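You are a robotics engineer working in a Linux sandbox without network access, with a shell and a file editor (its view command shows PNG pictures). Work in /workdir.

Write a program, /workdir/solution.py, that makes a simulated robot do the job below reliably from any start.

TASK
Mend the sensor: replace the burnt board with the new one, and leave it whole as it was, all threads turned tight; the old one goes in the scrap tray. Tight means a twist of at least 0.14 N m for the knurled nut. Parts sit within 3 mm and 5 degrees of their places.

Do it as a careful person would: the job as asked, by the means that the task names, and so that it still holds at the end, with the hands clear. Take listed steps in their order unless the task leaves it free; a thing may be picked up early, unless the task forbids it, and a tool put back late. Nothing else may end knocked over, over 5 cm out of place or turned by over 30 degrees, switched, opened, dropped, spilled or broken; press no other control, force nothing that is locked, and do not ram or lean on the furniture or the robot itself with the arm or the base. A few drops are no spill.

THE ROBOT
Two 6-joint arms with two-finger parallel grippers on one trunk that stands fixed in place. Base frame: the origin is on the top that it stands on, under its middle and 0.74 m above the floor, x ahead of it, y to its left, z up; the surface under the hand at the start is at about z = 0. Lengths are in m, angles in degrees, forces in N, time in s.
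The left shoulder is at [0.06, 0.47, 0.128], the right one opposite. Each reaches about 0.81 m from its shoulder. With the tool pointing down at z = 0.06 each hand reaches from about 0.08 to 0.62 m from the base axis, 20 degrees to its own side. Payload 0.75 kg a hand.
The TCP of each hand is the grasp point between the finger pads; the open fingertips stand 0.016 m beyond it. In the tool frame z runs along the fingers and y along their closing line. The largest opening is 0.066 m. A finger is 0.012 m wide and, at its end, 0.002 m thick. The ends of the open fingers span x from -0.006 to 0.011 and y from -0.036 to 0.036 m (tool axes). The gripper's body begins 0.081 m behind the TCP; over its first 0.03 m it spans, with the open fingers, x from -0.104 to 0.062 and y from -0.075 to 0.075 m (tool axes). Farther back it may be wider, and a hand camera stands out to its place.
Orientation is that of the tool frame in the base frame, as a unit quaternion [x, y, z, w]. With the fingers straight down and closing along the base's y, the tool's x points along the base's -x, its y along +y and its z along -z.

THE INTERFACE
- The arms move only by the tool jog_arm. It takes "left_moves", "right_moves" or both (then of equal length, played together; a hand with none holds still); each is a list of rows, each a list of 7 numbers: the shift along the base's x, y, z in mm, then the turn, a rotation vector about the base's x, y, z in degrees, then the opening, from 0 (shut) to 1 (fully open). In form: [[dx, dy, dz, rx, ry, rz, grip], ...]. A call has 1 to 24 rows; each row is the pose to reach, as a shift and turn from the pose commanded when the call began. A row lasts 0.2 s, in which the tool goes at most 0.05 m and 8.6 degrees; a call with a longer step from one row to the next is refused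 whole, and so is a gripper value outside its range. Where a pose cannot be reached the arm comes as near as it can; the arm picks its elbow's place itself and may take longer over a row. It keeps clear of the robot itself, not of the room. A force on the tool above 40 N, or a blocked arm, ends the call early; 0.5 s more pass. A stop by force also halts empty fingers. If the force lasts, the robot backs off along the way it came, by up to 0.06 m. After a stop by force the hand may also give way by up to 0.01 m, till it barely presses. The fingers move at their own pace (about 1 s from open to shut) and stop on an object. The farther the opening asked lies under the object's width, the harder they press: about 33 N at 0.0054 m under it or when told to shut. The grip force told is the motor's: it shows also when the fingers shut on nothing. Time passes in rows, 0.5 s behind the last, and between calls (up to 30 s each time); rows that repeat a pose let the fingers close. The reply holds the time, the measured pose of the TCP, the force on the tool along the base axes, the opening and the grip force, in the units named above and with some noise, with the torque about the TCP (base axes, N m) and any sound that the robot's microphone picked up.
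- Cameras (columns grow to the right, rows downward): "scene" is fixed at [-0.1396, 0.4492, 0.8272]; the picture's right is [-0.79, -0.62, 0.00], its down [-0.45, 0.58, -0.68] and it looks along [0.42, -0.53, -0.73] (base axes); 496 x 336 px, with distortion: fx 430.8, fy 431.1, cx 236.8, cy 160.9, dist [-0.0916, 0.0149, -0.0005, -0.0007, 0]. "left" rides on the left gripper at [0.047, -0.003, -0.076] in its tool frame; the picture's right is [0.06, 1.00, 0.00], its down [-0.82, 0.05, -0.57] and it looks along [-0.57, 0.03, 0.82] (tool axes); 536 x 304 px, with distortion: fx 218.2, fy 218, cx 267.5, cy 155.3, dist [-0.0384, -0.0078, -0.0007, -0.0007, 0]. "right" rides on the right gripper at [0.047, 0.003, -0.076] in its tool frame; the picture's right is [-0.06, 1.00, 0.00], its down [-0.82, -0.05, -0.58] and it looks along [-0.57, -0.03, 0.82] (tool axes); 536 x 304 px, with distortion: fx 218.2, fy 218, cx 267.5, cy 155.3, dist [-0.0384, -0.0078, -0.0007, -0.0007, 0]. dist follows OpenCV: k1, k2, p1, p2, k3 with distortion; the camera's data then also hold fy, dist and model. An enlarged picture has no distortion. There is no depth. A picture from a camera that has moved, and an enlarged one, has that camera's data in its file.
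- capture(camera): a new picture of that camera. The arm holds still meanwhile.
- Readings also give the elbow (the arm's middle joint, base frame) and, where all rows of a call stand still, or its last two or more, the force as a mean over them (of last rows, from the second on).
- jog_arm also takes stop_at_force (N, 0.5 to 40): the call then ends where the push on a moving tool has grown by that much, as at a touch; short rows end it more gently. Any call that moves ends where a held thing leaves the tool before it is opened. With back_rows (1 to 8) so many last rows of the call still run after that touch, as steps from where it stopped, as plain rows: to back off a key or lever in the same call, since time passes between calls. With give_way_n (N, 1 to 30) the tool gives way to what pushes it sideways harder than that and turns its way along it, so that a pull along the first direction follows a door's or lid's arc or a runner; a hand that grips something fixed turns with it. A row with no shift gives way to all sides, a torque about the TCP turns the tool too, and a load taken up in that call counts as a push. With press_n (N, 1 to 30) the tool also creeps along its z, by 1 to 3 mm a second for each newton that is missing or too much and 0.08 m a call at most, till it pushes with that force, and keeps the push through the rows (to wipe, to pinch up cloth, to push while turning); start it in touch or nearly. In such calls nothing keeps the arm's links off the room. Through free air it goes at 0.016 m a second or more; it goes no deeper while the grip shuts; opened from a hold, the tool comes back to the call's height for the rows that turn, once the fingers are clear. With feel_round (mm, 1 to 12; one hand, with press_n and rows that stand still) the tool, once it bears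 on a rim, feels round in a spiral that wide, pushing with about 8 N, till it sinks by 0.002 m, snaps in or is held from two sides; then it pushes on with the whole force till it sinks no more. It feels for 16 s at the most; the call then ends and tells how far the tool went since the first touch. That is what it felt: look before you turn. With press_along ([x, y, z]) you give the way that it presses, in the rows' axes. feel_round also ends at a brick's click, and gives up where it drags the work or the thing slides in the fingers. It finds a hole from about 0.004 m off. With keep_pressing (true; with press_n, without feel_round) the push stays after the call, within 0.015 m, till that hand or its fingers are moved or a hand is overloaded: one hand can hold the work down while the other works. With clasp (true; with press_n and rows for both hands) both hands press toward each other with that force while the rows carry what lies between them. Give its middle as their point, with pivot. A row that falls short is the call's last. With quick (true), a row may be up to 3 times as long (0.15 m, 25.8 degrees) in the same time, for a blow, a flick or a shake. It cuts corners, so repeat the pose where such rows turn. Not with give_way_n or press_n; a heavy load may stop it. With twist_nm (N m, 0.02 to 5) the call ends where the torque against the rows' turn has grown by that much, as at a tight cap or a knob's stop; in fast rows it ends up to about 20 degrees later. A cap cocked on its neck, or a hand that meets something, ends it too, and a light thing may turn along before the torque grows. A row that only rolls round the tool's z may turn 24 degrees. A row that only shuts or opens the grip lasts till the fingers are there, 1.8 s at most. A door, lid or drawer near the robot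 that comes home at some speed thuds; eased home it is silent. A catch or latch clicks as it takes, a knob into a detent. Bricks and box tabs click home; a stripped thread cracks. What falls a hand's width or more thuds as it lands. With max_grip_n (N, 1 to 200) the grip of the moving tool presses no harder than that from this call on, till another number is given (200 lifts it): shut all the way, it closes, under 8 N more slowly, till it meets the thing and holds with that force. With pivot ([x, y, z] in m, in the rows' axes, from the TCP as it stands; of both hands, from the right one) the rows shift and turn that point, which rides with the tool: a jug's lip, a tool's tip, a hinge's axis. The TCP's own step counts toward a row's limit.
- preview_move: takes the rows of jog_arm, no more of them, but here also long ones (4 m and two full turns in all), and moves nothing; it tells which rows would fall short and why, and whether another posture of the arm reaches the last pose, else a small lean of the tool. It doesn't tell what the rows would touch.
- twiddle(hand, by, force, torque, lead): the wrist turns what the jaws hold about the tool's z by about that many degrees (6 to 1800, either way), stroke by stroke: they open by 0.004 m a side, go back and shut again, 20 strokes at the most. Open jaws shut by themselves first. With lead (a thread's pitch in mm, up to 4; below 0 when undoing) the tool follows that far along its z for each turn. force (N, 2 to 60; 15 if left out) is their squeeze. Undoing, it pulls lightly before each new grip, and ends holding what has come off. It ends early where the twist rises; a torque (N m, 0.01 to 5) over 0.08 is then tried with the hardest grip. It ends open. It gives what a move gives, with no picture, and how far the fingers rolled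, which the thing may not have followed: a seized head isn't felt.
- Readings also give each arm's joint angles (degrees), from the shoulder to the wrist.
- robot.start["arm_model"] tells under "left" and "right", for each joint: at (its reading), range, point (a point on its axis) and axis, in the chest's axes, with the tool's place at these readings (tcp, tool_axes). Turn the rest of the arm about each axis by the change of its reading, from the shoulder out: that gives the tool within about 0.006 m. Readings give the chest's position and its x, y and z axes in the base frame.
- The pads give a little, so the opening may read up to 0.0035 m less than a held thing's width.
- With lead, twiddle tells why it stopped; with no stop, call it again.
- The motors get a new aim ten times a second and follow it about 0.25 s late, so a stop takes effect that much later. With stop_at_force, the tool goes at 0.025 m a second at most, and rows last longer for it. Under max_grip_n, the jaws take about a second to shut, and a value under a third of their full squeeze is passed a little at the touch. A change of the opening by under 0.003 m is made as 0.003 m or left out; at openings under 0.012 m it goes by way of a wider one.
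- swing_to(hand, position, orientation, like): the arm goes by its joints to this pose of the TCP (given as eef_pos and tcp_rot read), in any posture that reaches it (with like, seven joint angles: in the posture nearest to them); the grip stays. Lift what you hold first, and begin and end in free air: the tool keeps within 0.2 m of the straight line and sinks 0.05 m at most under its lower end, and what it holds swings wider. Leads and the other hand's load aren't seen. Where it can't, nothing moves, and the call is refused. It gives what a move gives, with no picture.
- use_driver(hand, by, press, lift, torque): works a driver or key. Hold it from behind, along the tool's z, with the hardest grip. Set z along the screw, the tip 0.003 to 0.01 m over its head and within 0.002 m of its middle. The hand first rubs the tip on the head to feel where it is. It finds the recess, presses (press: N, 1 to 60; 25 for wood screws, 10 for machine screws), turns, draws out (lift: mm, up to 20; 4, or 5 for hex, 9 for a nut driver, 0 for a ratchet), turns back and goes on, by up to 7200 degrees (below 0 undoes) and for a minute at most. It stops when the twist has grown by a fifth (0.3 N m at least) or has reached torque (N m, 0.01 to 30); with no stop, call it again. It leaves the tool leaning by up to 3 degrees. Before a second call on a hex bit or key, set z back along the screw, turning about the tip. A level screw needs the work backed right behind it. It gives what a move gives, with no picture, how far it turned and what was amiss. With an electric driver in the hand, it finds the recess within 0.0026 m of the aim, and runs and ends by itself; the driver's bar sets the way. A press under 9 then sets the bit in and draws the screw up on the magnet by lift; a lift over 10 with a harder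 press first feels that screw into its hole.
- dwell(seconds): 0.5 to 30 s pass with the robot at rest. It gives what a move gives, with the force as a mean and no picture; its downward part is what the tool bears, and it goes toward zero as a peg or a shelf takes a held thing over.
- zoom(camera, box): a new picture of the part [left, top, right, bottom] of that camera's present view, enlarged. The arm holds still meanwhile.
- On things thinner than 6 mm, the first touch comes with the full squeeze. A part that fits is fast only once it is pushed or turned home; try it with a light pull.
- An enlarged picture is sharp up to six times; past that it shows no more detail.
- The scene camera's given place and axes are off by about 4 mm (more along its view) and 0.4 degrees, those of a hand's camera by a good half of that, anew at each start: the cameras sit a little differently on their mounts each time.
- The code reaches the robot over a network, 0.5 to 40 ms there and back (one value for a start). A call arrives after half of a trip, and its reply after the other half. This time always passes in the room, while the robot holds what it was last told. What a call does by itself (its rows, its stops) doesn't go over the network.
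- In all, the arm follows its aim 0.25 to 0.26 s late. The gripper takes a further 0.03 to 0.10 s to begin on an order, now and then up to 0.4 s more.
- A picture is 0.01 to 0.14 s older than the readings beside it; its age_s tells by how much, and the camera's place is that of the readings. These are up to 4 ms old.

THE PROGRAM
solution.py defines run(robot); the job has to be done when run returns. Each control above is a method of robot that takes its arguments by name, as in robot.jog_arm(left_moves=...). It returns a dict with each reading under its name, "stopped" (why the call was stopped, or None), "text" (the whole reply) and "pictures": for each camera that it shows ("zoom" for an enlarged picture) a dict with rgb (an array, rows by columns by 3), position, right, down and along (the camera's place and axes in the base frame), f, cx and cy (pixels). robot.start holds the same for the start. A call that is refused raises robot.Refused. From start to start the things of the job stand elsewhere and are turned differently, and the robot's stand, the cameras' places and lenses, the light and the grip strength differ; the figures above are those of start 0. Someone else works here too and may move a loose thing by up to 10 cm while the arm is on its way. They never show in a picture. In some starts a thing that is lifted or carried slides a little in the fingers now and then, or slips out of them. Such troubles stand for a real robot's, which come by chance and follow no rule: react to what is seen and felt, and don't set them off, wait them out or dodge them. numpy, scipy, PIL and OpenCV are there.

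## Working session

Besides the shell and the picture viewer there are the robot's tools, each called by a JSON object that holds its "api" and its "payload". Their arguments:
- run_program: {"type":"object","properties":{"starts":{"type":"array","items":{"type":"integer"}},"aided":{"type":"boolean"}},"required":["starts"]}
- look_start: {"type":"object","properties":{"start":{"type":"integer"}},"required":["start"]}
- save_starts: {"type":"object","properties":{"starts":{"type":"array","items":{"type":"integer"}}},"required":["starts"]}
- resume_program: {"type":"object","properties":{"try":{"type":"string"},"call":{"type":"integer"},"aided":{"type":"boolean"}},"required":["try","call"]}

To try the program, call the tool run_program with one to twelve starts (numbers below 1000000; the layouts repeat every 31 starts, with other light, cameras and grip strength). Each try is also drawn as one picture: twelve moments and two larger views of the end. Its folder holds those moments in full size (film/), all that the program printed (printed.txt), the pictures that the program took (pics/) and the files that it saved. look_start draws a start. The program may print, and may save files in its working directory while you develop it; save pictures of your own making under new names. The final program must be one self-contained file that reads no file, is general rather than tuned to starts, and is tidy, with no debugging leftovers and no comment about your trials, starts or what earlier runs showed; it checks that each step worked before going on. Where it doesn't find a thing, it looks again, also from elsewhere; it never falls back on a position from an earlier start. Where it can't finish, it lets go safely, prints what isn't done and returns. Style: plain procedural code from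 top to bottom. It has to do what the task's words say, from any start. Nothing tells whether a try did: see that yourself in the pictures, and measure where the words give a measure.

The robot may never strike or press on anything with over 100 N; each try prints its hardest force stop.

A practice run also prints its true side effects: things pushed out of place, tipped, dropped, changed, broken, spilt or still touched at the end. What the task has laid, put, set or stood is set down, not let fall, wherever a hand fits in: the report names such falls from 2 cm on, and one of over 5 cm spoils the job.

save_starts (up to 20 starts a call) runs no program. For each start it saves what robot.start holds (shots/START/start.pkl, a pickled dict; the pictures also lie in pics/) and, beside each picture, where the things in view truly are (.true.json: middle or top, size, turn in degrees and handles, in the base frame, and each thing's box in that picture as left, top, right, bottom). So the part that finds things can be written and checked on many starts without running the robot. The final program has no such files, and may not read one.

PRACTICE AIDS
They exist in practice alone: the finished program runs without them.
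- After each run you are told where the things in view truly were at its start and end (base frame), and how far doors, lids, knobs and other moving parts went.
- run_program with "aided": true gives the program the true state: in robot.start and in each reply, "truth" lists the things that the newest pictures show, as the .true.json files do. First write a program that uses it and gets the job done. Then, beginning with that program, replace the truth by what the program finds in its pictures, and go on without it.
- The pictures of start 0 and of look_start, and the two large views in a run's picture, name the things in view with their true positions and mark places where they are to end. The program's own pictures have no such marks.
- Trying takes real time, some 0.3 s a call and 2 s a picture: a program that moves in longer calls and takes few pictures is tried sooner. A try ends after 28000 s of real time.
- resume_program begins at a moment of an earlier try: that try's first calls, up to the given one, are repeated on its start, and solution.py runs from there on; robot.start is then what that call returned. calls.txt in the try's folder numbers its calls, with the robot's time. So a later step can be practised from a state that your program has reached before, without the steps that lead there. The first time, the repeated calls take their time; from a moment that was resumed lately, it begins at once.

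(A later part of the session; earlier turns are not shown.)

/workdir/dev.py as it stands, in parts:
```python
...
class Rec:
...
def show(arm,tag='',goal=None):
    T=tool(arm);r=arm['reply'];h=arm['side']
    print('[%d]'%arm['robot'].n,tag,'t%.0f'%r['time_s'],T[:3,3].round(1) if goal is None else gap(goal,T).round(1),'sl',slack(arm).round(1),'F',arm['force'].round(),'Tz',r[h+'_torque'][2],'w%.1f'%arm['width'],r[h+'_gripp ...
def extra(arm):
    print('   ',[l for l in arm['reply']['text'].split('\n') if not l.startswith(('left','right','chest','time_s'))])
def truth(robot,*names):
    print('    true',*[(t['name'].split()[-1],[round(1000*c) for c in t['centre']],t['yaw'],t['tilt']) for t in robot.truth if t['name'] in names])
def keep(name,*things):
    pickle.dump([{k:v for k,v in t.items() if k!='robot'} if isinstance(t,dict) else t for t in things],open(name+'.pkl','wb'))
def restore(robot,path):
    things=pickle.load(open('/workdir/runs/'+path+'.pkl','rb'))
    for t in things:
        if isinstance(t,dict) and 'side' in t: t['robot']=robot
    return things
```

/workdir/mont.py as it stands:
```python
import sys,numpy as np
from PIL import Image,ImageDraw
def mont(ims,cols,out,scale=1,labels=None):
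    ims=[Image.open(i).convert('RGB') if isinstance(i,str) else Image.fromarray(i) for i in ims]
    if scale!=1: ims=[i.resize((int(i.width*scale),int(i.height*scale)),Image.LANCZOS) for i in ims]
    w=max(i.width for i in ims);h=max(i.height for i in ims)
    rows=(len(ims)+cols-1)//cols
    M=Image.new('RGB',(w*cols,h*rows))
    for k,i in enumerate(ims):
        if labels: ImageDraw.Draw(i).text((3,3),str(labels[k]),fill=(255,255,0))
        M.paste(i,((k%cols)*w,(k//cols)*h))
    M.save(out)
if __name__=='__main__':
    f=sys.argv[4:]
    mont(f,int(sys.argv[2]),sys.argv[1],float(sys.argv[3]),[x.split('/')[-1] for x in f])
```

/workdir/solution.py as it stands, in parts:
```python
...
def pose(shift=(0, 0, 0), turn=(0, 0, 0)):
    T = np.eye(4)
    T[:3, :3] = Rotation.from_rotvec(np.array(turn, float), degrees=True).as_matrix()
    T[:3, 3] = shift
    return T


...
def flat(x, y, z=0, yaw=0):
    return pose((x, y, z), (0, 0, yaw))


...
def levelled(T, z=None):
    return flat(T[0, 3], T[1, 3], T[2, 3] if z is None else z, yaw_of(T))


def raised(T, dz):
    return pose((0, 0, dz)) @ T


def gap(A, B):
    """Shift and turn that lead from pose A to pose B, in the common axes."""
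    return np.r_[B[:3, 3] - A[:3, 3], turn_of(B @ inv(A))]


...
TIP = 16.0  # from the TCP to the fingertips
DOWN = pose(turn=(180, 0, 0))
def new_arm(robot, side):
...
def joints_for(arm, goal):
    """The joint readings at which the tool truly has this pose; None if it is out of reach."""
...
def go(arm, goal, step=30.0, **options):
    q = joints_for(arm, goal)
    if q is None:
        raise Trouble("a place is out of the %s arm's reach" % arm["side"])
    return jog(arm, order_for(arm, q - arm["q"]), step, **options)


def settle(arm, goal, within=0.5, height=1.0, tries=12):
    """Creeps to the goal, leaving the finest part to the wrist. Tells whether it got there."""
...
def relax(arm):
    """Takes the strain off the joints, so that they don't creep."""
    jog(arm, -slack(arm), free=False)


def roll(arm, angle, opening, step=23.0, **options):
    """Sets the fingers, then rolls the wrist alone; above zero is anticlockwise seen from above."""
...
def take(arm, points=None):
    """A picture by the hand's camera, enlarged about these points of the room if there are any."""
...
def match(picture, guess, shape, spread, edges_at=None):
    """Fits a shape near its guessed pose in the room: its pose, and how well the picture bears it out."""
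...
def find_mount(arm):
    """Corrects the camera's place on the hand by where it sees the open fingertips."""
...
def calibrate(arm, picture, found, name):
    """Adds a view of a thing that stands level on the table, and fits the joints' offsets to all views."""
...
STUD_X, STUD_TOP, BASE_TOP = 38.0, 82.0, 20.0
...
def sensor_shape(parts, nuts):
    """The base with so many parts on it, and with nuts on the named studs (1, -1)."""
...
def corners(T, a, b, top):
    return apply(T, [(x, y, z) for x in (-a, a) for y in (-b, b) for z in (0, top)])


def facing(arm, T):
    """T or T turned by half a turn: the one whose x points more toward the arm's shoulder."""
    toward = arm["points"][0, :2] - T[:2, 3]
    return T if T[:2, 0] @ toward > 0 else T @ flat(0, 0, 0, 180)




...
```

{"api": "run_program", "payload": {"starts": [0], "aided": true}}

```text
start 0: the program ran to its end; ended at 72 s after 42 calls; force stops 0; side effects: none; picture: runs/011_start0/film.png
truly, at the start (base frame, m): sensor base middle [0.186, 0.066, 0.041], turned -121.0 degrees; board middle [0.33, 0.262, 0.008], turned -96.0 degrees; lamp frame middle [0.186, 0.066, 0.036], turned -121.0 degrees; acrylic window middle [0.186, 0.066, 0.047], turned -121.0 degrees; gel carrier middle [0.186, 0.066, 0.06], turned -121.0 degrees; sensor bezel middle [0.186, 0.066, 0.063], turned -121.0 degrees; knurled nut middle [0.205, 0.098, 0.073], turned -121.0 degrees; knurled nut middle [0.166, 0.033, 0.073], turned -121.0 degrees; burnt board middle [0.186, 0.066, 0.028], turned -121.0 degrees; scrap top [0.312, -0.246, 0.004], turned -110.0 degrees; touch sensor leaflet middle [0.534, 0.088, 0.133], turned -81.0 degrees; scrap tray middle [0.312, -0.246, 0.013], turned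 -110.0 degrees; backdrop cloth middle [0.324, 0.508, 0.02], its own corners [[0.223, 0.583, 0.005], [0.269, 0.487, 0.001], [0.374, 0.417, 0.001], [0.364, 0.628, 0.001]], 28% lying open
truly, at the end (base frame, m): sensor base middle [0.186, 0.066, 0.041], turned -121.0 degrees; board middle [0.33, 0.262, 0.008], turned -96.0 degrees; lamp frame middle [0.186, 0.066, 0.036], turned -121.0 degrees; acrylic window middle [0.186, 0.066, 0.047], turned -121.0 degrees; gel carrier middle [0.186, 0.066, 0.06], turned -121.0 degrees; sensor bezel middle [0.186, 0.066, 0.063], turned -121.0 degrees; knurled nut middle [0.205, 0.098, 0.078], turned 83.0 degrees; knurled nut middle [0.166, 0.033, 0.073], turned -121.0 degrees; burnt board middle [0.186, 0.066, 0.028], turned -121.0 degrees; scrap top [0.312, -0.246, 0.004], turned -110.0 degrees; scrap tray middle [0.312, -0.246, 0.013], turned -110.0 degrees; touch sensor leaflet middle [0.534, 0.088, 0.133], turned -81.0 degrees; backdrop cloth middle [0.324, 0.508, 0.02], its own corners [[0.223, 0.583, 0.005], [0.269, 0.487, 0.001], [0.374, 0.417, 0.001], [0.364, 0.628, 0.001]], 28% lying open
True [ 2.    0.43 -1.   -0.01 -0.01  0.02]
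[-0.38  0.4   0.26 -0.31  0.14 -0.62] [ 1.65  0.06 -0.67 -3.58 -0.55  1.81]
True 8
[27] at t32 [ 0.   0.   0.2 -0.2  0.1  0.1] sl [ 0.   0.  -0.  -0.   0.1  0. ] F [ 1. -2.  1.] Tz 0.01 w31.9 0.0 
[28] rolled t36 [ 0.4  0.4  1.  -0.2 -0.3 -0.9] sl [-0.1  0.2 -0.1  0.4  0.1  0.7] F [-1.  1.  1.] Tz -0.06 w17.5 33.3 
[29] back t40 [-0.4  1.1  1.  -0.1  0.   0.3] sl [-0.   0.2 -0.1  0.1 -0.1 -0.3] F [ 1. -1. -0.] Tz -0.02 w32.7 0.0 
    true ('base', [186, 66, 41], -121.0, 0) ('nut', [205, 98, 74], -151.0, 0) ('nut', [166, 33, 73], -121.0, 0)
[31] rolled t44 [ 0.4  1.5  1.8 -0.1 -0.2 -0.5] sl [-0.   0.3 -0.1  0.3 -0.2  0.4] F [-2.  2.  2.] Tz 0.02 w18.2 32.4 
[32] back t48 [-0.2  2.   1.4  0.   0.1  0.3] sl [ 0.   0.3 -0.2  0.1 -0.2 -0.3] F [-0.  1.  0.] Tz 0.01 w32.3 0.0 
    true ('base', [186, 66, 41], -121.0, 0) ('nut', [205, 98, 75], 176.0, 0) ('nut', [166, 33, 73], -121.0, 0)
[34] rolled t52 [ 0.1  2.3  2.3  0.1 -0.  -0.6] sl [ 0.1  0.4 -0.1  0.2 -0.5  0.6] F [-2.  4.  4.] Tz -0.03 w18.6 32.7 
[35] back t56 [-0.3  1.5  2.3 -0.   0.1  0.3] sl [ 0.   0.3 -0.   0.1 -0.4 -0.3] F [-3.  6. -1.] Tz 0.05 w31.9 0.2 
    true ('base', [186, 66, 41], -121.0, 0) ('nut', [205, 98, 76], 145.0, 0) ('nut', [166, 33, 73], -121.0, 0)
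[37] rolled t60 [ 0.3  1.7  3.1 -0.1 -0.1 -0.9] sl [ 0.   0.5 -0.1  0.2 -0.3  0.9] F [-1.  3.  2.] Tz -0.02 w17.5 33.5 
[38] back t64 [ 0.3  1.6  3.1 -0.1  0.1  0.3] sl [ 0.1  0.4  0.   0.  -0.4 -0.2] F [-2.  3.  0.] Tz 0.02 w31.5 0.1 
    true ('base', [186, 66, 41], -121.0, 0) ('nut', [205, 98, 77], 118.0, 0) ('nut', [166, 33, 73], -121.0, 0)
[40] rolled t68 [ 0.1  1.7  3.6 -0.1 -0.2 -0.6] sl [ 0.   0.5 -0.1  0.2 -0.4  0.6] F [-2.  6.  0.] Tz -0.08 w18.2 33.1 
[41] back t72 [-0.3  2.   2.4 -0.2 -0.   0.3] sl [ 0.   0.5 -0.3  0.1 -0.2 -0.3] F [-2.  3. -1.] Tz 0.02 w31.9 0.1 
    true ('base', [186, 66, 41], -121.0, 0) ('nut', [205, 98, 78], 83.0, 0) ('nut', [166, 33, 73], -121.0, 0)
```

```bash
cd /workdir; cat > e6.py <<'E'
def run(robot):
    robot=Rec(robot)
    arm,S,G=restore(robot,'011_start0/state')
    def at(G,q6): 
        q=joints_for(arm,G);return G@flat(0,0,0,-(q6-q[5]))
    G=raised(G,4)
    settle(arm,at(G,-165));relax(arm)
    for k in range(11):
        roll(arm,330,0,max_grip_n=30);show(arm,'rolled',at(G,165))
        take(arm,corners(S@flat(STUD_X,0,65+k),18,18,25));truth(robot,'knurled nut','sensor base')
        roll(arm,-330,32);show(arm,'back',at(G,-165));truth(robot,'knurled nut','sensor base')
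        G=raised(G,0.9)
        if not settle(arm,at(G,-165),1.2,1.5,1): settle(arm,at(G,-165),1,1);relax(arm)
        keep('state%d'%robot.n,arm,S,G)
E
cat src/[1-4]*.py dev.py e6.py > solution.py
```

```text
(no output)
```

{"api": "resume_program", "payload": {"try": "011_start0", "call": 41, "aided": true}}

```text
start 0: the program ran to its end; ended at 216 s after 109 calls; force stops 0; side effects: none; picture: runs/012_start0/film.png
truly, at the start (base frame, m): sensor base middle [0.186, 0.066, 0.041], turned -121.0 degrees; board middle [0.33, 0.262, 0.008], turned -96.0 degrees; lamp frame middle [0.186, 0.066, 0.036], turned -121.0 degrees; acrylic window middle [0.186, 0.066, 0.047], turned -121.0 degrees; gel carrier middle [0.186, 0.066, 0.06], turned -121.0 degrees; sensor bezel middle [0.186, 0.066, 0.063], turned -121.0 degrees; knurled nut middle [0.205, 0.098, 0.073], turned -121.0 degrees; knurled nut middle [0.166, 0.033, 0.073], turned -121.0 degrees; burnt board middle [0.186, 0.066, 0.028], turned -121.0 degrees; scrap top [0.312, -0.246, 0.004], turned -110.0 degrees; touch sensor leaflet middle [0.534, 0.088, 0.133], turned -81.0 degrees; scrap tray middle [0.312, -0.246, 0.013], turned -110.0 degrees; backdrop cloth middle [0.324, 0.508, 0.02], its own corners [[0.223, 0.583, 0.005], [0.269, 0.487, 0.001], [0.374, 0.417, 0.001], [0.364, 0.628, 0.001]], 28% lying open
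truly, at the end (base frame, m): sensor base middle [0.186, 0.066, 0.041], turned -121.0 degrees; board middle [0.33, 0.262, 0.008], turned -96.0 degrees; lamp frame middle [0.186, 0.066, 0.036], turned -121.0 degrees; acrylic window middle [0.186, 0.066, 0.047], turned -121.0 degrees; gel carrier middle [0.186, 0.066, 0.06], turned -121.0 degrees; sensor bezel middle [0.186, 0.066, 0.063], turned -121.0 degrees; knurled nut middle [0.206, 0.098, 0.079], turned 121.0 degrees; knurled nut middle [0.166, 0.033, 0.073], turned -121.0 degrees; burnt board middle [0.186, 0.066, 0.028], turned -121.0 degrees; scrap top [0.312, -0.246, 0.004], turned -110.0 degrees; scrap tray middle [0.312, -0.246, 0.013], turned -110.0 degrees; touch sensor leaflet middle [0.534, 0.088, 0.133], turned -81.0 degrees; backdrop cloth middle [0.324, 0.508, 0.02], its own corners [[0.223, 0.583, 0.005], [0.269, 0.487, 0.001], [0.374, 0.417, 0.001], [0.364, 0.628, 0.001]], 28% lying open
.  -2.  -0.3  0.2] sl [-0.   0.4 -0.4  0.1  0.2 -0.3] F [-2.  5. -0.] Tz -0.01 w31.5 0.1 
    true ('base', [186, 66, 41], -121.0, 0) ('nut', [205, 98, 79], -90.0, 0) ('nut', [166, 33, 73], -121.0, 0)
[34] rolled t135 [ 0.6  1.3 -0.8 -1.9 -0.3 -0.3] sl [ 0.2  0.4 -0.4  0.1  0.1  0.4] F [-1.  1.  1.] Tz -0.03 w18.6 32.7 
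    true ('base', [186, 66, 41], -121.0, 0) ('nut', [205, 98, 80], -119.0, 3) ('nut', [166, 33, 73], -121.0, 0)
[36] back t139 [ 0.1 -0.1 -0.9 -2.2 -0.4  0.7] sl [-0.   0.4 -0.4  0.2  0.4 -0.8] F [-0. -0.  1.] Tz 0.01 w31.5 0.1 
    true ('base', [186, 66, 41], -121.0, 0) ('nut', [205, 98, 79], -119.0, 0) ('nut', [166, 33, 73], -121.0, 0)
[48] rolled t151 [ 0.1  0.6  0.2 -2.2 -0.5 -0.2] sl [ 0.1  0.5 -0.4 -0.1  0.4  0.5] F [-1.  3. -0.] Tz 0.02 w17.5 33.4 
    true ('base', [186, 66, 41], -121.0, 0) ('nut', [205, 99, 80], -151.0, 4) ('nut', [166, 33, 73], -121.0, 0)
[50] back t155 [-1.1  0.8  0.5 -2.1 -0.1  0.6] sl [ 0.1  0.4 -0.3 -0.4  0.1 -0.2] F [-2.  3.  0.] Tz 0.0 w31.5 0.0 
    true ('base', [186, 66, 41], -121.0, 0) ('nut', [205, 98, 79], -151.0, 0) ('nut', [166, 33, 73], -121.0, 0)
[62] rolled t167 [ 0.5  1.4 -0.1 -2.  -0.4 -0.6] sl [ 0.1  0.2 -0.2 -0.2  0.2  0.6] F [-1. -1. -0.] Tz 0.0 w18.2 32.8 
    true ('base', [186, 66, 41], -121.0, 0) ('nut', [206, 98, 80], 179.0, 3) ('nut', [166, 33, 73], -121.0, 0)
[64] back t171 [-0.1  2.  -0.2 -1.9 -0.1  0.5] sl [ 0.2  0.2 -0.3 -0.4  0.  -0.3] F [-0.  3. -2.] Tz 0.04 w32.3 0.1 
    true ('base', [186, 66, 41], -121.0, 0) ('nut', [205, 98, 79], 179.0, 0) ('nut', [166, 33, 73], -121.0, 0)
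[76] rolled t183 [ 0.1  1.6  0.1 -2.  -0.7 -0.5] sl [ 0.   0.3 -0.4  0.1  0.3  0.4] F [ 1. -1. -1.] Tz -0.01 w17.5 32.7 
    true ('base', [186, 66, 41], -121.0, 0) ('nut', [205, 99, 80], 166.0, 2) ('nut', [166, 33, 73], -121.0, 0)
[78] back t187 [-1.1  0.9 -0.  -2.2 -0.5 -0.3] sl [-0.1  0.3 -0.4 -0.1  0.4  0.2] F [ 0. -1. -0.] Tz 0.0 w32.3 0.1 
    true ('base', [186, 66, 41], -121.0, 0) ('nut', [205, 98, 79], 167.0, 0) ('nut', [166, 33, 73], -121.0, 0)
[93] rolled t202 [ 0.8 -0.7 -1.4 -2.6 -1.   0.3] sl [-0.1  0.3 -0.5  0.3  0.9 -0.2] F [ 2. -0.  0.] Tz -0.01 w17.5 33.0 
    true ('base', [186, 66, 41], -121.0, 0) ('nut', [206, 99, 80], 121.0, 4) ('nut', [166, 33, 73], -121.0, 0)
[95] back t206 [-0.5  0.6 -1.1 -2.2 -0.7  0.6] sl [-0.1  0.3 -0.5  0.2  0.3 -0.5] F [-1.  6. -3.] Tz 0.05 w32.3 0.1 
    true ('base', [186, 66, 41], -121.0, 0) ('nut', [206, 98, 79], 121.0, 0) ('nut', [166, 33, 73], -121.0, 0)
```

```bash
cd /workdir; head -20 runs/012_start0/printed.txt; python3 mont.py tmp/m.png 3 0.9 $(ls runs/011_start0/pics/*zoom.png | tail -3) $(ls runs/012_start0/pics/*zoom.png | head -6)
```

```text
[3] rolled t78 [ 0.1  1.8  1.4 -0.2 -0.5 -0.9] sl [-0.1  0.3 -0.3  0.4 -0.2  0.4] F [ 1. -3.  2.] Tz -0.07 w18.6 32.6 
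    true ('base', [186, 66, 41], -121.0, 0) ('nut', [205, 98, 79], 52.0, 0) ('nut', [166, 33, 73], -121.0, 0)
[5] back t82 [-0.1  2.7  0.6 -0.2 -0.2 -0. ] sl [ 0.1  0.3 -0.4  0.1 -0.2 -0.2] F [ 0.  0. -1.] Tz 0.0 w31.9 0.1 
    true ('base', [186, 66, 41], -121.0, 0) ('nut', [205, 98, 79], 52.0, 0) ('nut', [166, 33, 73], -121.0, 0)
[12] rolled t90 [-0.   0.8  0.4 -1.1 -0.3 -0.4] sl [ 0.   0.3 -0.4  0.   0.1  0.5] F [-1.  2.  1.] Tz 0.03 w17.5 32.9 
    true ('base', [186, 66, 41], -121.0, 0) ('nut', [205, 99, 80], 27.0, 2) ('nut', [166, 33, 73], -121.0, 0)
[14] back t94 [-0.8  1.5  0.6 -1.  -0.   0.7] sl [ 0.1  0.3 -0.4 -0.1 -0.2 -0.5] F [-1.  5. -1.] Tz 0.0 w31.5 0.2 
    true ('base', [186, 66, 41], -121.0, 0) ('nut', [205, 98, 79], 28.0, 0) ('nut', [166, 33, 73], -121.0, 0)
[17] rolled t99 [ 0.4  1.  -0.4 -1.2 -0.4 -0.5] sl [ 0.1  0.1 -0.1  0.2  0.   0.4] F [ 3. -4.  2.] Tz -0.04 w18.2 32.9 
    true ('base', [186, 66, 41], -121.0, 0) ('nut', [205, 98, 79], -6.0, 1) ('nut', [166, 33, 73], -121.0, 0)
[19] back t103 [-1.2  1.7 -1.  -1.2  0.   0.5] sl [ 0.1  0.1 -0.3 -0.2 -0.  -0.4] F [ 1. -1. -1.] Tz -0.01 w32.3 0.1 
    true ('base', [186, 66, 41], -121.0, 0) ('nut', [205, 98, 79], -5.0, 0) ('nut', [166, 33, 73], -121.0, 0)
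[25] rolled t111 [ 0.4  0.2  1.4 -2.  -0.4  0. ] sl [ 0.1  0.3 -0.3  0.2  0.3 -0.1] F [-2.  2. -0.] Tz -0.02 w18.6 33.3 
    true ('base', [186, 66, 41], -121.0, 0) ('nut', [205, 99, 80], -38.0, 4) ('nut', [166, 33, 73], -121.0, 0)
[27] back t115 [-0.5  0.2  1.1 -2.  -0.3  0.5] sl [-0.   0.3 -0.4  0.1  0.3 -0.6] F [-1.  1. -1.] Tz 0.02 w31.9 0.1 
    true ('base', [186, 66, 41], -121.0, 0) ('nut', [205, 98, 79], -37.0, 0) ('nut', [166, 33, 73], -121.0, 0)
[28] rolled t119 [ 0.2  0.8  0.3 -2.  -0.5 -0.3] sl [ 0.   0.4 -0.5  0.3  0.3  0.2] F [ 0.  1. -1.] Tz -0.06 w17.5 32.8 
    true ('base', [186, 66, 41], -121.0, 0) ('nut', [205, 99, 80], -61.0, 3) ('nut', [166, 33, 73], -121.0, 0)
[30] back t123 [-0.3  1.1  0.4 -1.9 -0.3  0.6] sl [ 0.   0.4 -0.4  0.2  0.1 -0.7] F [-1.  3. -1.] Tz 0.02 w31.5 0.1 
    true ('base', [186, 66, 41], -121.0, 0) ('nut', [205, 99, 79], -61.0, 0) ('nut', [166, 33, 73], -121.0, 0)
```

View /workdir/tmp/m.png

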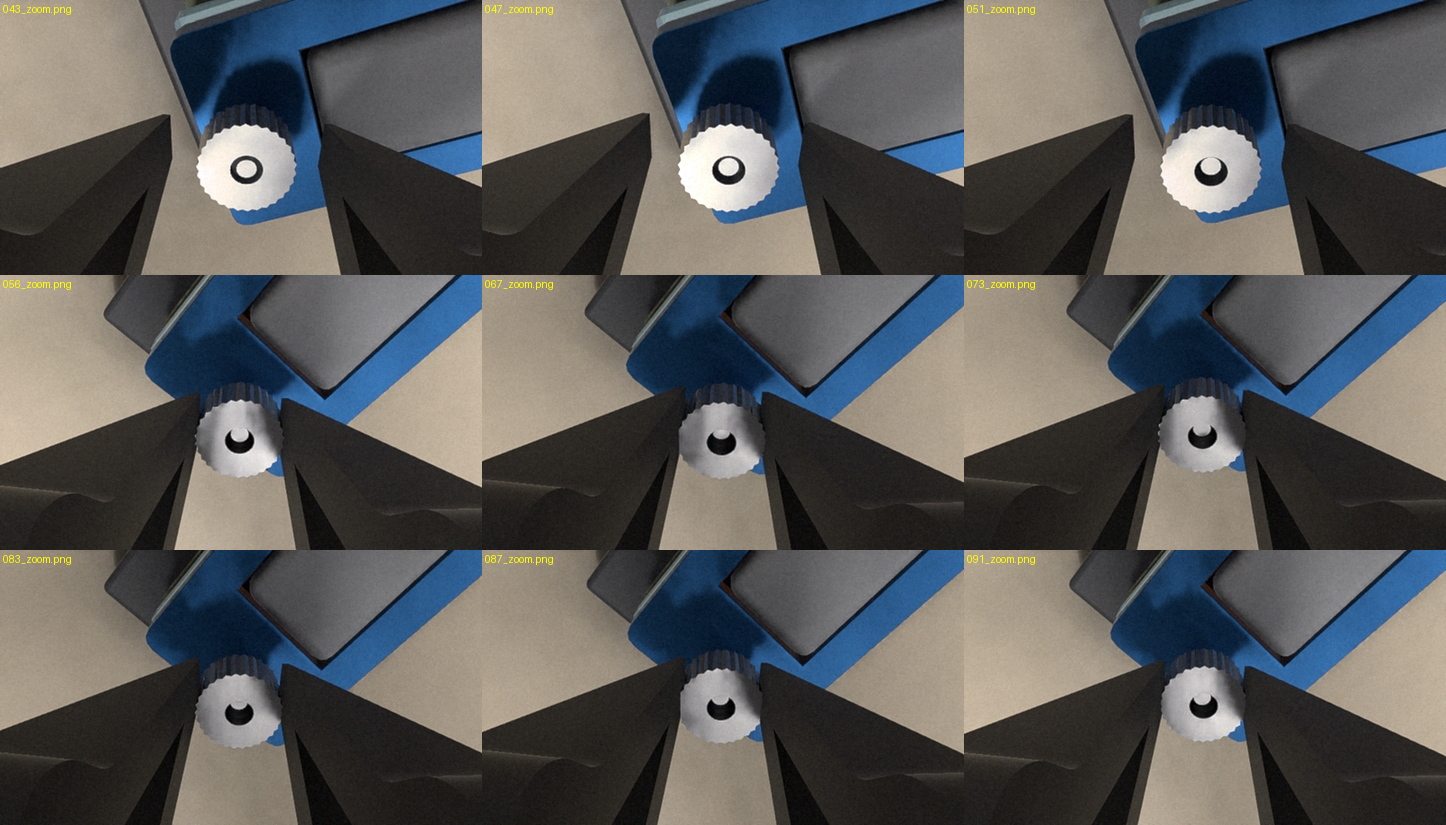

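```bash
cd /workdir && cat > e7.py <<'E'
def run(robot):
    robot=Rec(robot)
    T={t['name']:t for t in robot.start['truth']}
    c=T['sensor base']['centre']
    arm=new_arm(robot,'left' if c[1]>0 else 'right')
    other=new_arm(robot,'right' if c[1]>0 else 'left')
    sg=-np.sign(c[1])
    go(other,flat(330,sg*470,260,180)@DOWN,45)
    S=facing(arm,flat(c[0]*1000,c[1]*1000,0,T['sensor base']['yaw']));S0=S
    go(arm,S@flat(45,0,200)@DOWN);m0=arm['mount']
    print(find_mount(arm),gap(m0,arm['mount']))
    spread=(7,7,7,3,3,3)
    for V in (flat(45,0,200),flat(35,0,140),flat(0,0,0,40)@flat(45,0,150),flat(0,0,0,-40)@flat(45,0,150),flat(20,0,150)@pose(turn=(0,-20,0)),flat(30,0,125)):
        go(arm,S@V@DOWN,rest=1)
        pic=take(arm,corners(S,70,50,82))
        f=match(pic,S,sensor_shape(5,(1,-1)),spread);spread=(3,3,3,1.5,1.5,1.5)
        P=calibrate(arm,pic,f,'sensor');S=levelled(P,0)
        print('%.2f'%f['score'],end=' ')
    print(gap(S0,P),arm['offset'])
    def at(G,q6): 
        q=joints_for(arm,G);return G@flat(0,0,0,-(q6-q[5]))
    for stud in (1,-1):
        G=S@flat(stud*STUD_X,0,74+TIP)@DOWN
        H=at(G,-165)
        arm['opening']=32
        go(arm,raised(H,20));settle(arm,raised(H,12),1.5,2);go(arm,H,10)
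        n=robot.n;print(settle(arm,H),robot.n-n);relax(arm);show(arm,'at',H);print(arm['q'])
        roll(arm,330,0,max_grip_n=30);show(arm,'rolled',at(G,165));extra(arm)
        roll(arm,-330,32);show(arm,'back',H)
        take(arm,corners(S@flat(stud*STUD_X,0,60),18,18,25));truth(robot,'knurled nut','sensor base')
        go(arm,raised(H,25))
E
cat src/[1-4]*.py dev.py e7.py > solution.py
```

```text
(no output)
```

{"api": "run_program", "payload": {"starts": [14,23,25,16], "aided": true}}

```text
start 14: the program crashed; ended at 21 s after 15 calls; force stops 0; side effects: none; picture: runs/013_start14/film.png
truly, at the start (base frame, m): sensor base middle [0.135, -0.045, 0.041], turned -103.0 degrees; board middle [0.292, 0.282, 0.008], turned -94.0 degrees; lamp frame middle [0.135, -0.045, 0.036], turned -103.0 degrees; acrylic window middle [0.135, -0.045, 0.047], turned -103.0 degrees; gel carrier middle [0.135, -0.045, 0.06], turned -103.0 degrees; sensor bezel middle [0.135, -0.045, 0.063], turned -103.0 degrees; knurled nut middle [0.144, -0.008, 0.073], turned -103.0 degrees; knurled nut middle [0.127, -0.082, 0.073], turned -103.0 degrees; burnt board middle [0.135, -0.045, 0.028], turned -103.0 degrees; scrap top [0.296, -0.206, 0.004], turned -107.0 degrees; touch sensor leaflet middle [0.518, 0.016, 0.133], turned -96.0 degrees; scrap tray middle [0.296, -0.206, 0.013], turned -107.0 degrees
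truly, at the end (base frame, m): sensor base middle [0.135, -0.045, 0.041], turned -103.0 degrees; board middle [0.292, 0.282, 0.008], turned -94.0 degrees; lamp frame middle [0.135, -0.045, 0.036], turned -103.0 degrees; acrylic window middle [0.135, -0.045, 0.047], turned -103.0 degrees; gel carrier middle [0.135, -0.045, 0.06], turned -103.0 degrees; sensor bezel middle [0.135, -0.045, 0.063], turned -103.0 degrees; knurled nut middle [0.144, -0.008, 0.073], turned -103.0 degrees; knurled nut middle [0.127, -0.082, 0.073], turned -103.0 degrees; burnt board middle [0.135, -0.045, 0.028], turned -103.0 degrees; scrap top [0.296, -0.206, 0.004], turned -107.0 degrees; backdrop cloth middle [0.324, 0.508, 0.02], its own corners [[0.223, 0.583, 0.005], [0.269, 0.487, 0.001], [0.374, 0.417, 0.001], [0.364, 0.628, 0.001]], 28% lying open; scrap tray middle [0.296, -0.206, 0.013], turned -107.0 degrees; touch sensor leaflet middle [0.518, 0.016, 0.133], turned -96.0 degrees
True [ 3.14  0.67 -0.9  -0.03 -0.01  0.07]
0.84 0.85 0.82 0.81 0.85 0.84 [ 3.14 -1.06  0.54  0.45 -0.33 -0.18] [ 0.05 -0.37 -0.38 -0.1  -0.03 -1.93]
Traceback (most recent call last):
  File "solution.py", line 661, in run
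    go(arm,raised(H,20));settle(arm,raised(H,12),1.5,2);go(arm,H,10)
    ~~^^^^^^^^^^^^^^^^^^
  File "solution.py", line 208, in go
    raise Trouble("a place is out of the %s arm's reach" % arm["side"])
<run_path>.Trouble: a place is out of the right arm's reach

start 23: the program ran to its end; ended at 51 s after 34 calls; force stops 0; side effects: none; picture: runs/013_start23/film.png
truly, at the start (base frame, m): sensor base middle [0.359, 0.052, 0.041], turned -98.0 degrees; board middle [0.324, 0.235, 0.008], turned -97.0 degrees; lamp frame middle [0.359, 0.052, 0.036], turned -98.0 degrees; acrylic window middle [0.359, 0.052, 0.047], turned -98.0 degrees; gel carrier middle [0.359, 0.052, 0.06], turned -98.0 degrees; sensor bezel middle [0.359, 0.052, 0.063], turned -98.0 degrees; knurled nut middle [0.365, 0.089, 0.073], turned -98.0 degrees; knurled nut middle [0.354, 0.014, 0.073], turned -98.0 degrees; burnt board middle [0.359, 0.052, 0.028], turned -98.0 degrees; scrap top [0.331, -0.285, 0.004], turned -78.0 degrees; touch sensor leaflet middle [0.534, 0.041, 0.133], turned -93.0 degrees; scrap tray middle [0.331, -0.285, 0.013], turned -78.0 degrees; backdrop cloth middle [0.324, 0.458, 0.02], its own corners [[0.223, 0.533, 0.005], [0.269, 0.437, 0.001], [0.374, 0.367, 0.001], [0.364, 0.578, 0.001]], 28% lying open
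truly, at the end (base frame, m): sensor base middle [0.359, 0.052, 0.041], turned -98.0 degrees; board middle [0.324, 0.235, 0.008], turned -97.0 degrees; lamp frame middle [0.359, 0.052, 0.036], turned -98.0 degrees; acrylic window middle [0.359, 0.052, 0.047], turned -98.0 degrees; gel carrier middle [0.359, 0.052, 0.061], turned -98.0 degrees; sensor bezel middle [0.359, 0.052, 0.063], turned -98.0 degrees; knurled nut middle [0.365, 0.089, 0.074], turned -130.0 degrees; knurled nut middle [0.354, 0.014, 0.074], turned -136.0 degrees; burnt board middle [0.359, 0.052, 0.028], turned -98.0 degrees; scrap top [0.331, -0.285, 0.004], turned -78.0 degrees; touch sensor leaflet middle [0.534, 0.041, 0.133], turned -93.0 degrees; scrap tray middle [0.331, -0.285, 0.013], turned -78.0 degrees
True [-0.76 -1.35 -0.25  0.04 -0.01 -0.1 ]
0.81 0.82 0.82 0.81 0.85 0.81 [ 1.86 -1.34  0.03 -0.69 -0.07 -0.05] [ 0.14 -0.15  0.05 -0.35 -0.58  2.43]
True 1
[20] at t28 [ 0.3  0.5 -0.9  0.2 -0.2  0.2] sl [ 0.  -0.   0.   0.  -0.  -0.1] F [-0.  0. -1.] Tz -0.02 w32.0 0.0 
[  51.17   29.23   74.83    0.09   76.62 -164.69]
[21] rolled t32 [ 0.3  0.7  0.  -0.1 -0.3 -0.2] sl [ 0.1  0.3 -0.3 -0.1  0.3  0.4] F [ 1. -2. -1.] Tz 0.01 w17.6 33.1 
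    []
[22] back t36 [-0.2  1.7  0.3  0.2 -0.2  0.7] sl [ 0.1  0.3 -0.3  0.  -0.  -0.5] F [-3.  4. -2.] Tz 0.01 w32.6 0.2 
    true ('base', [359, 52, 41], -98.0, 0) ('nut', [365, 89, 74], -130.0, 0) ('nut', [354, 14, 73], -98.0, 0)
True 1
[30] at t42 [-0.2  0.6 -0.9  0.6 -0.  -0.2] sl [ 0.   0.  -0.3  0.   0.1  0. ] F [ 6. -9.  1.] Tz -0.05 w32.6 0.1 
[  57.09   42.43   51.72   -0.     87.   -165.09]
[31] rolled t46 [-0.   1.5 -1.7  0.3 -0.1 -0.6] sl [ 0.1  0.5 -1.3 -0.1  0.9  0.5] F [-0.  1. -0.] Tz -0.01 w17.6 32.9 
    []
[32] back t50 [-0.4  1.6  1.1  0.5 -0.1  0.3] sl [ 0.   0.5 -0.8  0.   0.2 -0.5] F [-4.  6. -3.] Tz -0.03 w32.6 0.2 
    true ('base', [359, 52, 41], -98.0, 0) ('nut', [365, 89, 74], -130.0, 0) ('nut', [354, 14, 74], -136.0, 0)

start 25: the program ran to its end; ended at 64 s after 37 calls; force stops 0; side effects: none; picture: runs/013_start25/film.png
truly, at the start (base frame, m): sensor base middle [0.136, -0.071, 0.041], turned -126.0 degrees; board middle [0.309, 0.211, 0.008], turned -95.0 degrees; lamp frame middle [0.136, -0.071, 0.036], turned -126.0 degrees; acrylic window middle [0.136, -0.071, 0.047], turned -126.0 degrees; gel carrier middle [0.136, -0.071, 0.06], turned -126.0 degrees; sensor bezel middle [0.136, -0.071, 0.063], turned -126.0 degrees; knurled nut middle [0.158, -0.04, 0.073], turned -126.0 degrees; knurled nut middle [0.114, -0.102, 0.073], turned -126.0 degrees; burnt board middle [0.136, -0.071, 0.028], turned -126.0 degrees; scrap top [0.293, -0.248, 0.004], turned -88.0 degrees; backdrop cloth middle [0.324, 0.408, 0.02], its own corners [[0.223, 0.483, 0.005], [0.269, 0.387, 0.001], [0.374, 0.317, 0.001], [0.364, 0.528, 0.001]], 28% lying open; scrap tray middle [0.293, -0.248, 0.013], turned -88.0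 degrees; touch sensor leaflet middle [0.53, 0.067, 0.133], turned -69.0 degrees
truly, at the end (base frame, m): sensor base middle [0.114, -0.066, 0.041], turned -158.0 degrees; board middle [0.309, 0.211, 0.008], turned -95.0 degrees; lamp frame middle [0.114, -0.066, 0.036], turned -158.0 degrees; acrylic window middle [0.114, -0.066, 0.047], turned -158.0 degrees; gel carrier middle [0.114, -0.066, 0.06], turned -158.0 degrees; sensor bezel middle [0.114, -0.066, 0.063], turned -158.0 degrees; knurled nut middle [0.149, -0.052, 0.073], turned 159.0 degrees; knurled nut middle [0.079, -0.08, 0.073], turned 159.0 degrees; burnt board middle [0.114, -0.066, 0.027], turned -158.0 degrees; scrap top [0.293, -0.248, 0.004], turned -88.0 degrees; backdrop cloth middle [0.324, 0.408, 0.02], its own corners [[0.223, 0.483, 0.005], [0.269, 0.387, 0.001], [0.374, 0.317, 0.001], [0.364, 0.528, 0.001]], 28% lying open; scrap tray middle [0.293, -0.248, 0.013], turned -88.0 degrees; touch sensor leaflet middle [0.53, 0.067, 0.133], turned -69.0 degrees
True [ 0.58 -0.97 -1.55 -0.03 -0.01  0.07]
0.83 0.82 0.83 0.83 0.83 0.82 [ 8.7   1.36  0.06  0.27 -0.3  -0.04] [-1.27  0.12 -0.8   2.62 -0.26  3.3 ]
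True 1
[22] at t30 [ 0.  -0.  -0.7 -0.2  0.2 -0.1] sl [ 0.  -0.   0.   0.1 -0.  -0. ] F [ 1. -1. -0.] Tz -0.02 w32.0 0.1 
[  81.59    8.38  107.31   -2.5    65.41 -148.89]
[23] rolled t34 [ -11.5   -2.3   -0.3   -0.7   -1.  -155.7] sl [-1.6  0.3 -0.3 -0.1 -0.7  0. ] F [-0. -1.  2.] Tz -0.08 w0.0 25.9 stopped in row 10 (right hand): the held thing left the tool; the commanded pose is now the measured one
    ['stopped in row 10 (right hand): the held thing left the tool; the commanded pose is now the measured one']
[24] back t37 [ 3.3  0.7  2.1  1.5 -1.3 25.8] sl [   0.1    1.2   -1.1    0.9    2.  -117.2] F [7. 7. 3.] Tz -0.11 w31.3 0.1 
    true ('base', [123, -65, 41], -146.0, 0) ('nut', [155, -44, 73], -146.0, 0) ('nut', [92, -86, 73], 171.0, 0)
True 1
[32] at t51 [-0.3 -0.2 -0.7 -0.3  0.1 -0.5] sl [-0.  -0.   0.  -0.  -0.1 -0. ] F [-0. -1. -1.] Tz 0.02 w32.0 0.1 
[  77.3    20.51   89.4    -2.59   71.34 -157.09]
[33] rolled t54 [  -0.2   -6.6    0.8   -2.9   -2.5 -114.1] sl [ 0.2 -0.7  1.3 -0.1 -3.7 -0. ] F [-0. -2. -0.] Tz 0.0 w0.0 25.7 stopped in row 8 (right hand): the held thing left the tool; the commanded pose is now the measured one
    ['stopped in row 8 (right hand): the held thing left the tool; the commanded pose is now the measured one']
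[34] back t56 [15.4 -6.4 -4.   0.4 -0.9 15. ] sl [   1.8    0.8   -1.9    0.7    2.1 -169.5] F [ 8. 14. -2.] Tz -0.12 w31.5 0.2 
    true ('base', [114, -66, 41], -158.0, 0) ('nut', [149, -52, 73], 159.0, 0) ('nut', [79, -80, 73], 159.0, 0)

start 16: the program ran to its end; ended at 50 s after 33 calls; force stops 0; side effects: none; picture: runs/013_start16/film.png
truly, at the start (base frame, m): sensor base middle [0.11, 0.196, 0.041], turned -137.0 degrees; board middle [0.294, 0.298, 0.008], turned -90.0 degrees; lamp frame middle [0.11, 0.196, 0.036], turned -137.0 degrees; acrylic window middle [0.11, 0.196, 0.047], turned -137.0 degrees; gel carrier middle [0.11, 0.196, 0.06], turned -137.0 degrees; sensor bezel middle [0.11, 0.196, 0.063], turned -137.0 degrees; knurled nut middle [0.138, 0.222, 0.073], turned -137.0 degrees; knurled nut middle [0.083, 0.17, 0.073], turned -137.0 degrees; burnt board middle [0.11, 0.196, 0.028], turned -137.0 degrees; scrap top [0.268, -0.2, 0.004], turned -60.0 degrees; scrap tray middle [0.268, -0.2, 0.013], turned -60.0 degrees; backdrop cloth middle [0.324, 0.508, 0.02], its own corners [[0.223, 0.583, 0.005], [0.269, 0.487, 0.001], [0.374, 0.417, 0.001], [0.364, 0.628, 0.001]], 28% lying open; touch sensor leaflet middle [0.554, 0.133, 0.133], turned -92.0 degrees
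truly, at the end (base frame, m): sensor base middle [0.11, 0.196, 0.041], turned -137.0 degrees; board middle [0.294, 0.298, 0.008], turned -90.0 degrees; lamp frame middle [0.11, 0.196, 0.036], turned -137.0 degrees; acrylic window middle [0.11, 0.196, 0.047], turned -137.0 degrees; gel carrier middle [0.11, 0.196, 0.061], turned -137.0 degrees; sensor bezel middle [0.11, 0.196, 0.063], turned -137.0 degrees; knurled nut middle [0.138, 0.222, 0.074], turned -163.0 degrees; knurled nut middle [0.083, 0.17, 0.074], turned -169.0 degrees; burnt board middle [0.11, 0.196, 0.028], turned -137.0 degrees; scrap top [0.268, -0.2, 0.004], turned -60.0 degrees; scrap tray middle [0.268, -0.2, 0.013], turned -60.0 degrees; backdrop cloth middle [0.324, 0.508, 0.02], its own corners [[0.223, 0.583, 0.005], [0.269, 0.487, 0.001], [0.374, 0.417, 0.001], [0.364, 0.628, 0.001]], 28% lying open
True [ 0.28  2.9  -0.88  0.04 -0.01 -0.07]
0.84 0.83 0.82 0.83 0.86 0.83 [-6.49 -2.54  0.09 -0.44  0.31  1.09] [-0.61 -0.06 -0.16  0.74  2.67  1.1 ]
True 1
[21] at t28 [-1.   0.1 -0.7 -0.  -0.1 -0.3] sl [-0.2 -0.  -0.1  0.  -0.  -0.1] F [ 1. -2. -0.] Tz 0.03 w32.0 0.0 
[  75.12  -11.83  130.93   -0.88   58.34 -165.  ]
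[22] rolled t32 [ 0.3  0.3 -0.1 -0.1 -0.3 -1. ] sl [ 0.   0.1 -0.   0.1 -0.1  0.7] F [1. 2. 0.] Tz -0.05 w17.8 33.3 
    []
[23] back t36 [-0.8  0.1  0.2 -0.1 -0.  -0.3] sl [-0.1  0.1  0.  -0.1 -0.2 -0. ] F [-1.  2. -1.] Tz -0.01 w31.7 0.0 
    true ('base', [110, 196, 41], -137.0, 0) ('nut', [138, 222, 74], -163.0, 0) ('nut', [83, 170, 73], -137.0, 0)
True 0
[29] at t41 [-0.2 -0.3 -0.6  0.4 -0.1 -0.3] sl [-0.1 -0.1 -0.   0.1  0.1 -0.1] F [-1. -5. -1.] Tz -0.04 w31.7 0.1 
[  87.69   -3.53  122.02   -0.89   59.43 -165.1 ]
[30] rolled t45 [-0.2 -0.1  0.1  0.3 -0.1 -0.5] sl [-0.1  0.1 -0.1  0.1  0.1  0.1] F [ 2. -1.  1.] Tz 0.02 w17.5 32.7 
    []
[31] back t49 [-1.2  0.1  0.4  0.2 -0.   0.3] sl [-0.2  0.2 -0.1 -0.   0.1 -0.7] F [ 1.  0. -1.] Tz 0.06 w32.3 0.0 
    true ('base', [110, 196, 41], -137.0, 0) ('nut', [138, 222, 74], -163.0, 0) ('nut', [83, 170, 74], -169.0, 0)
```

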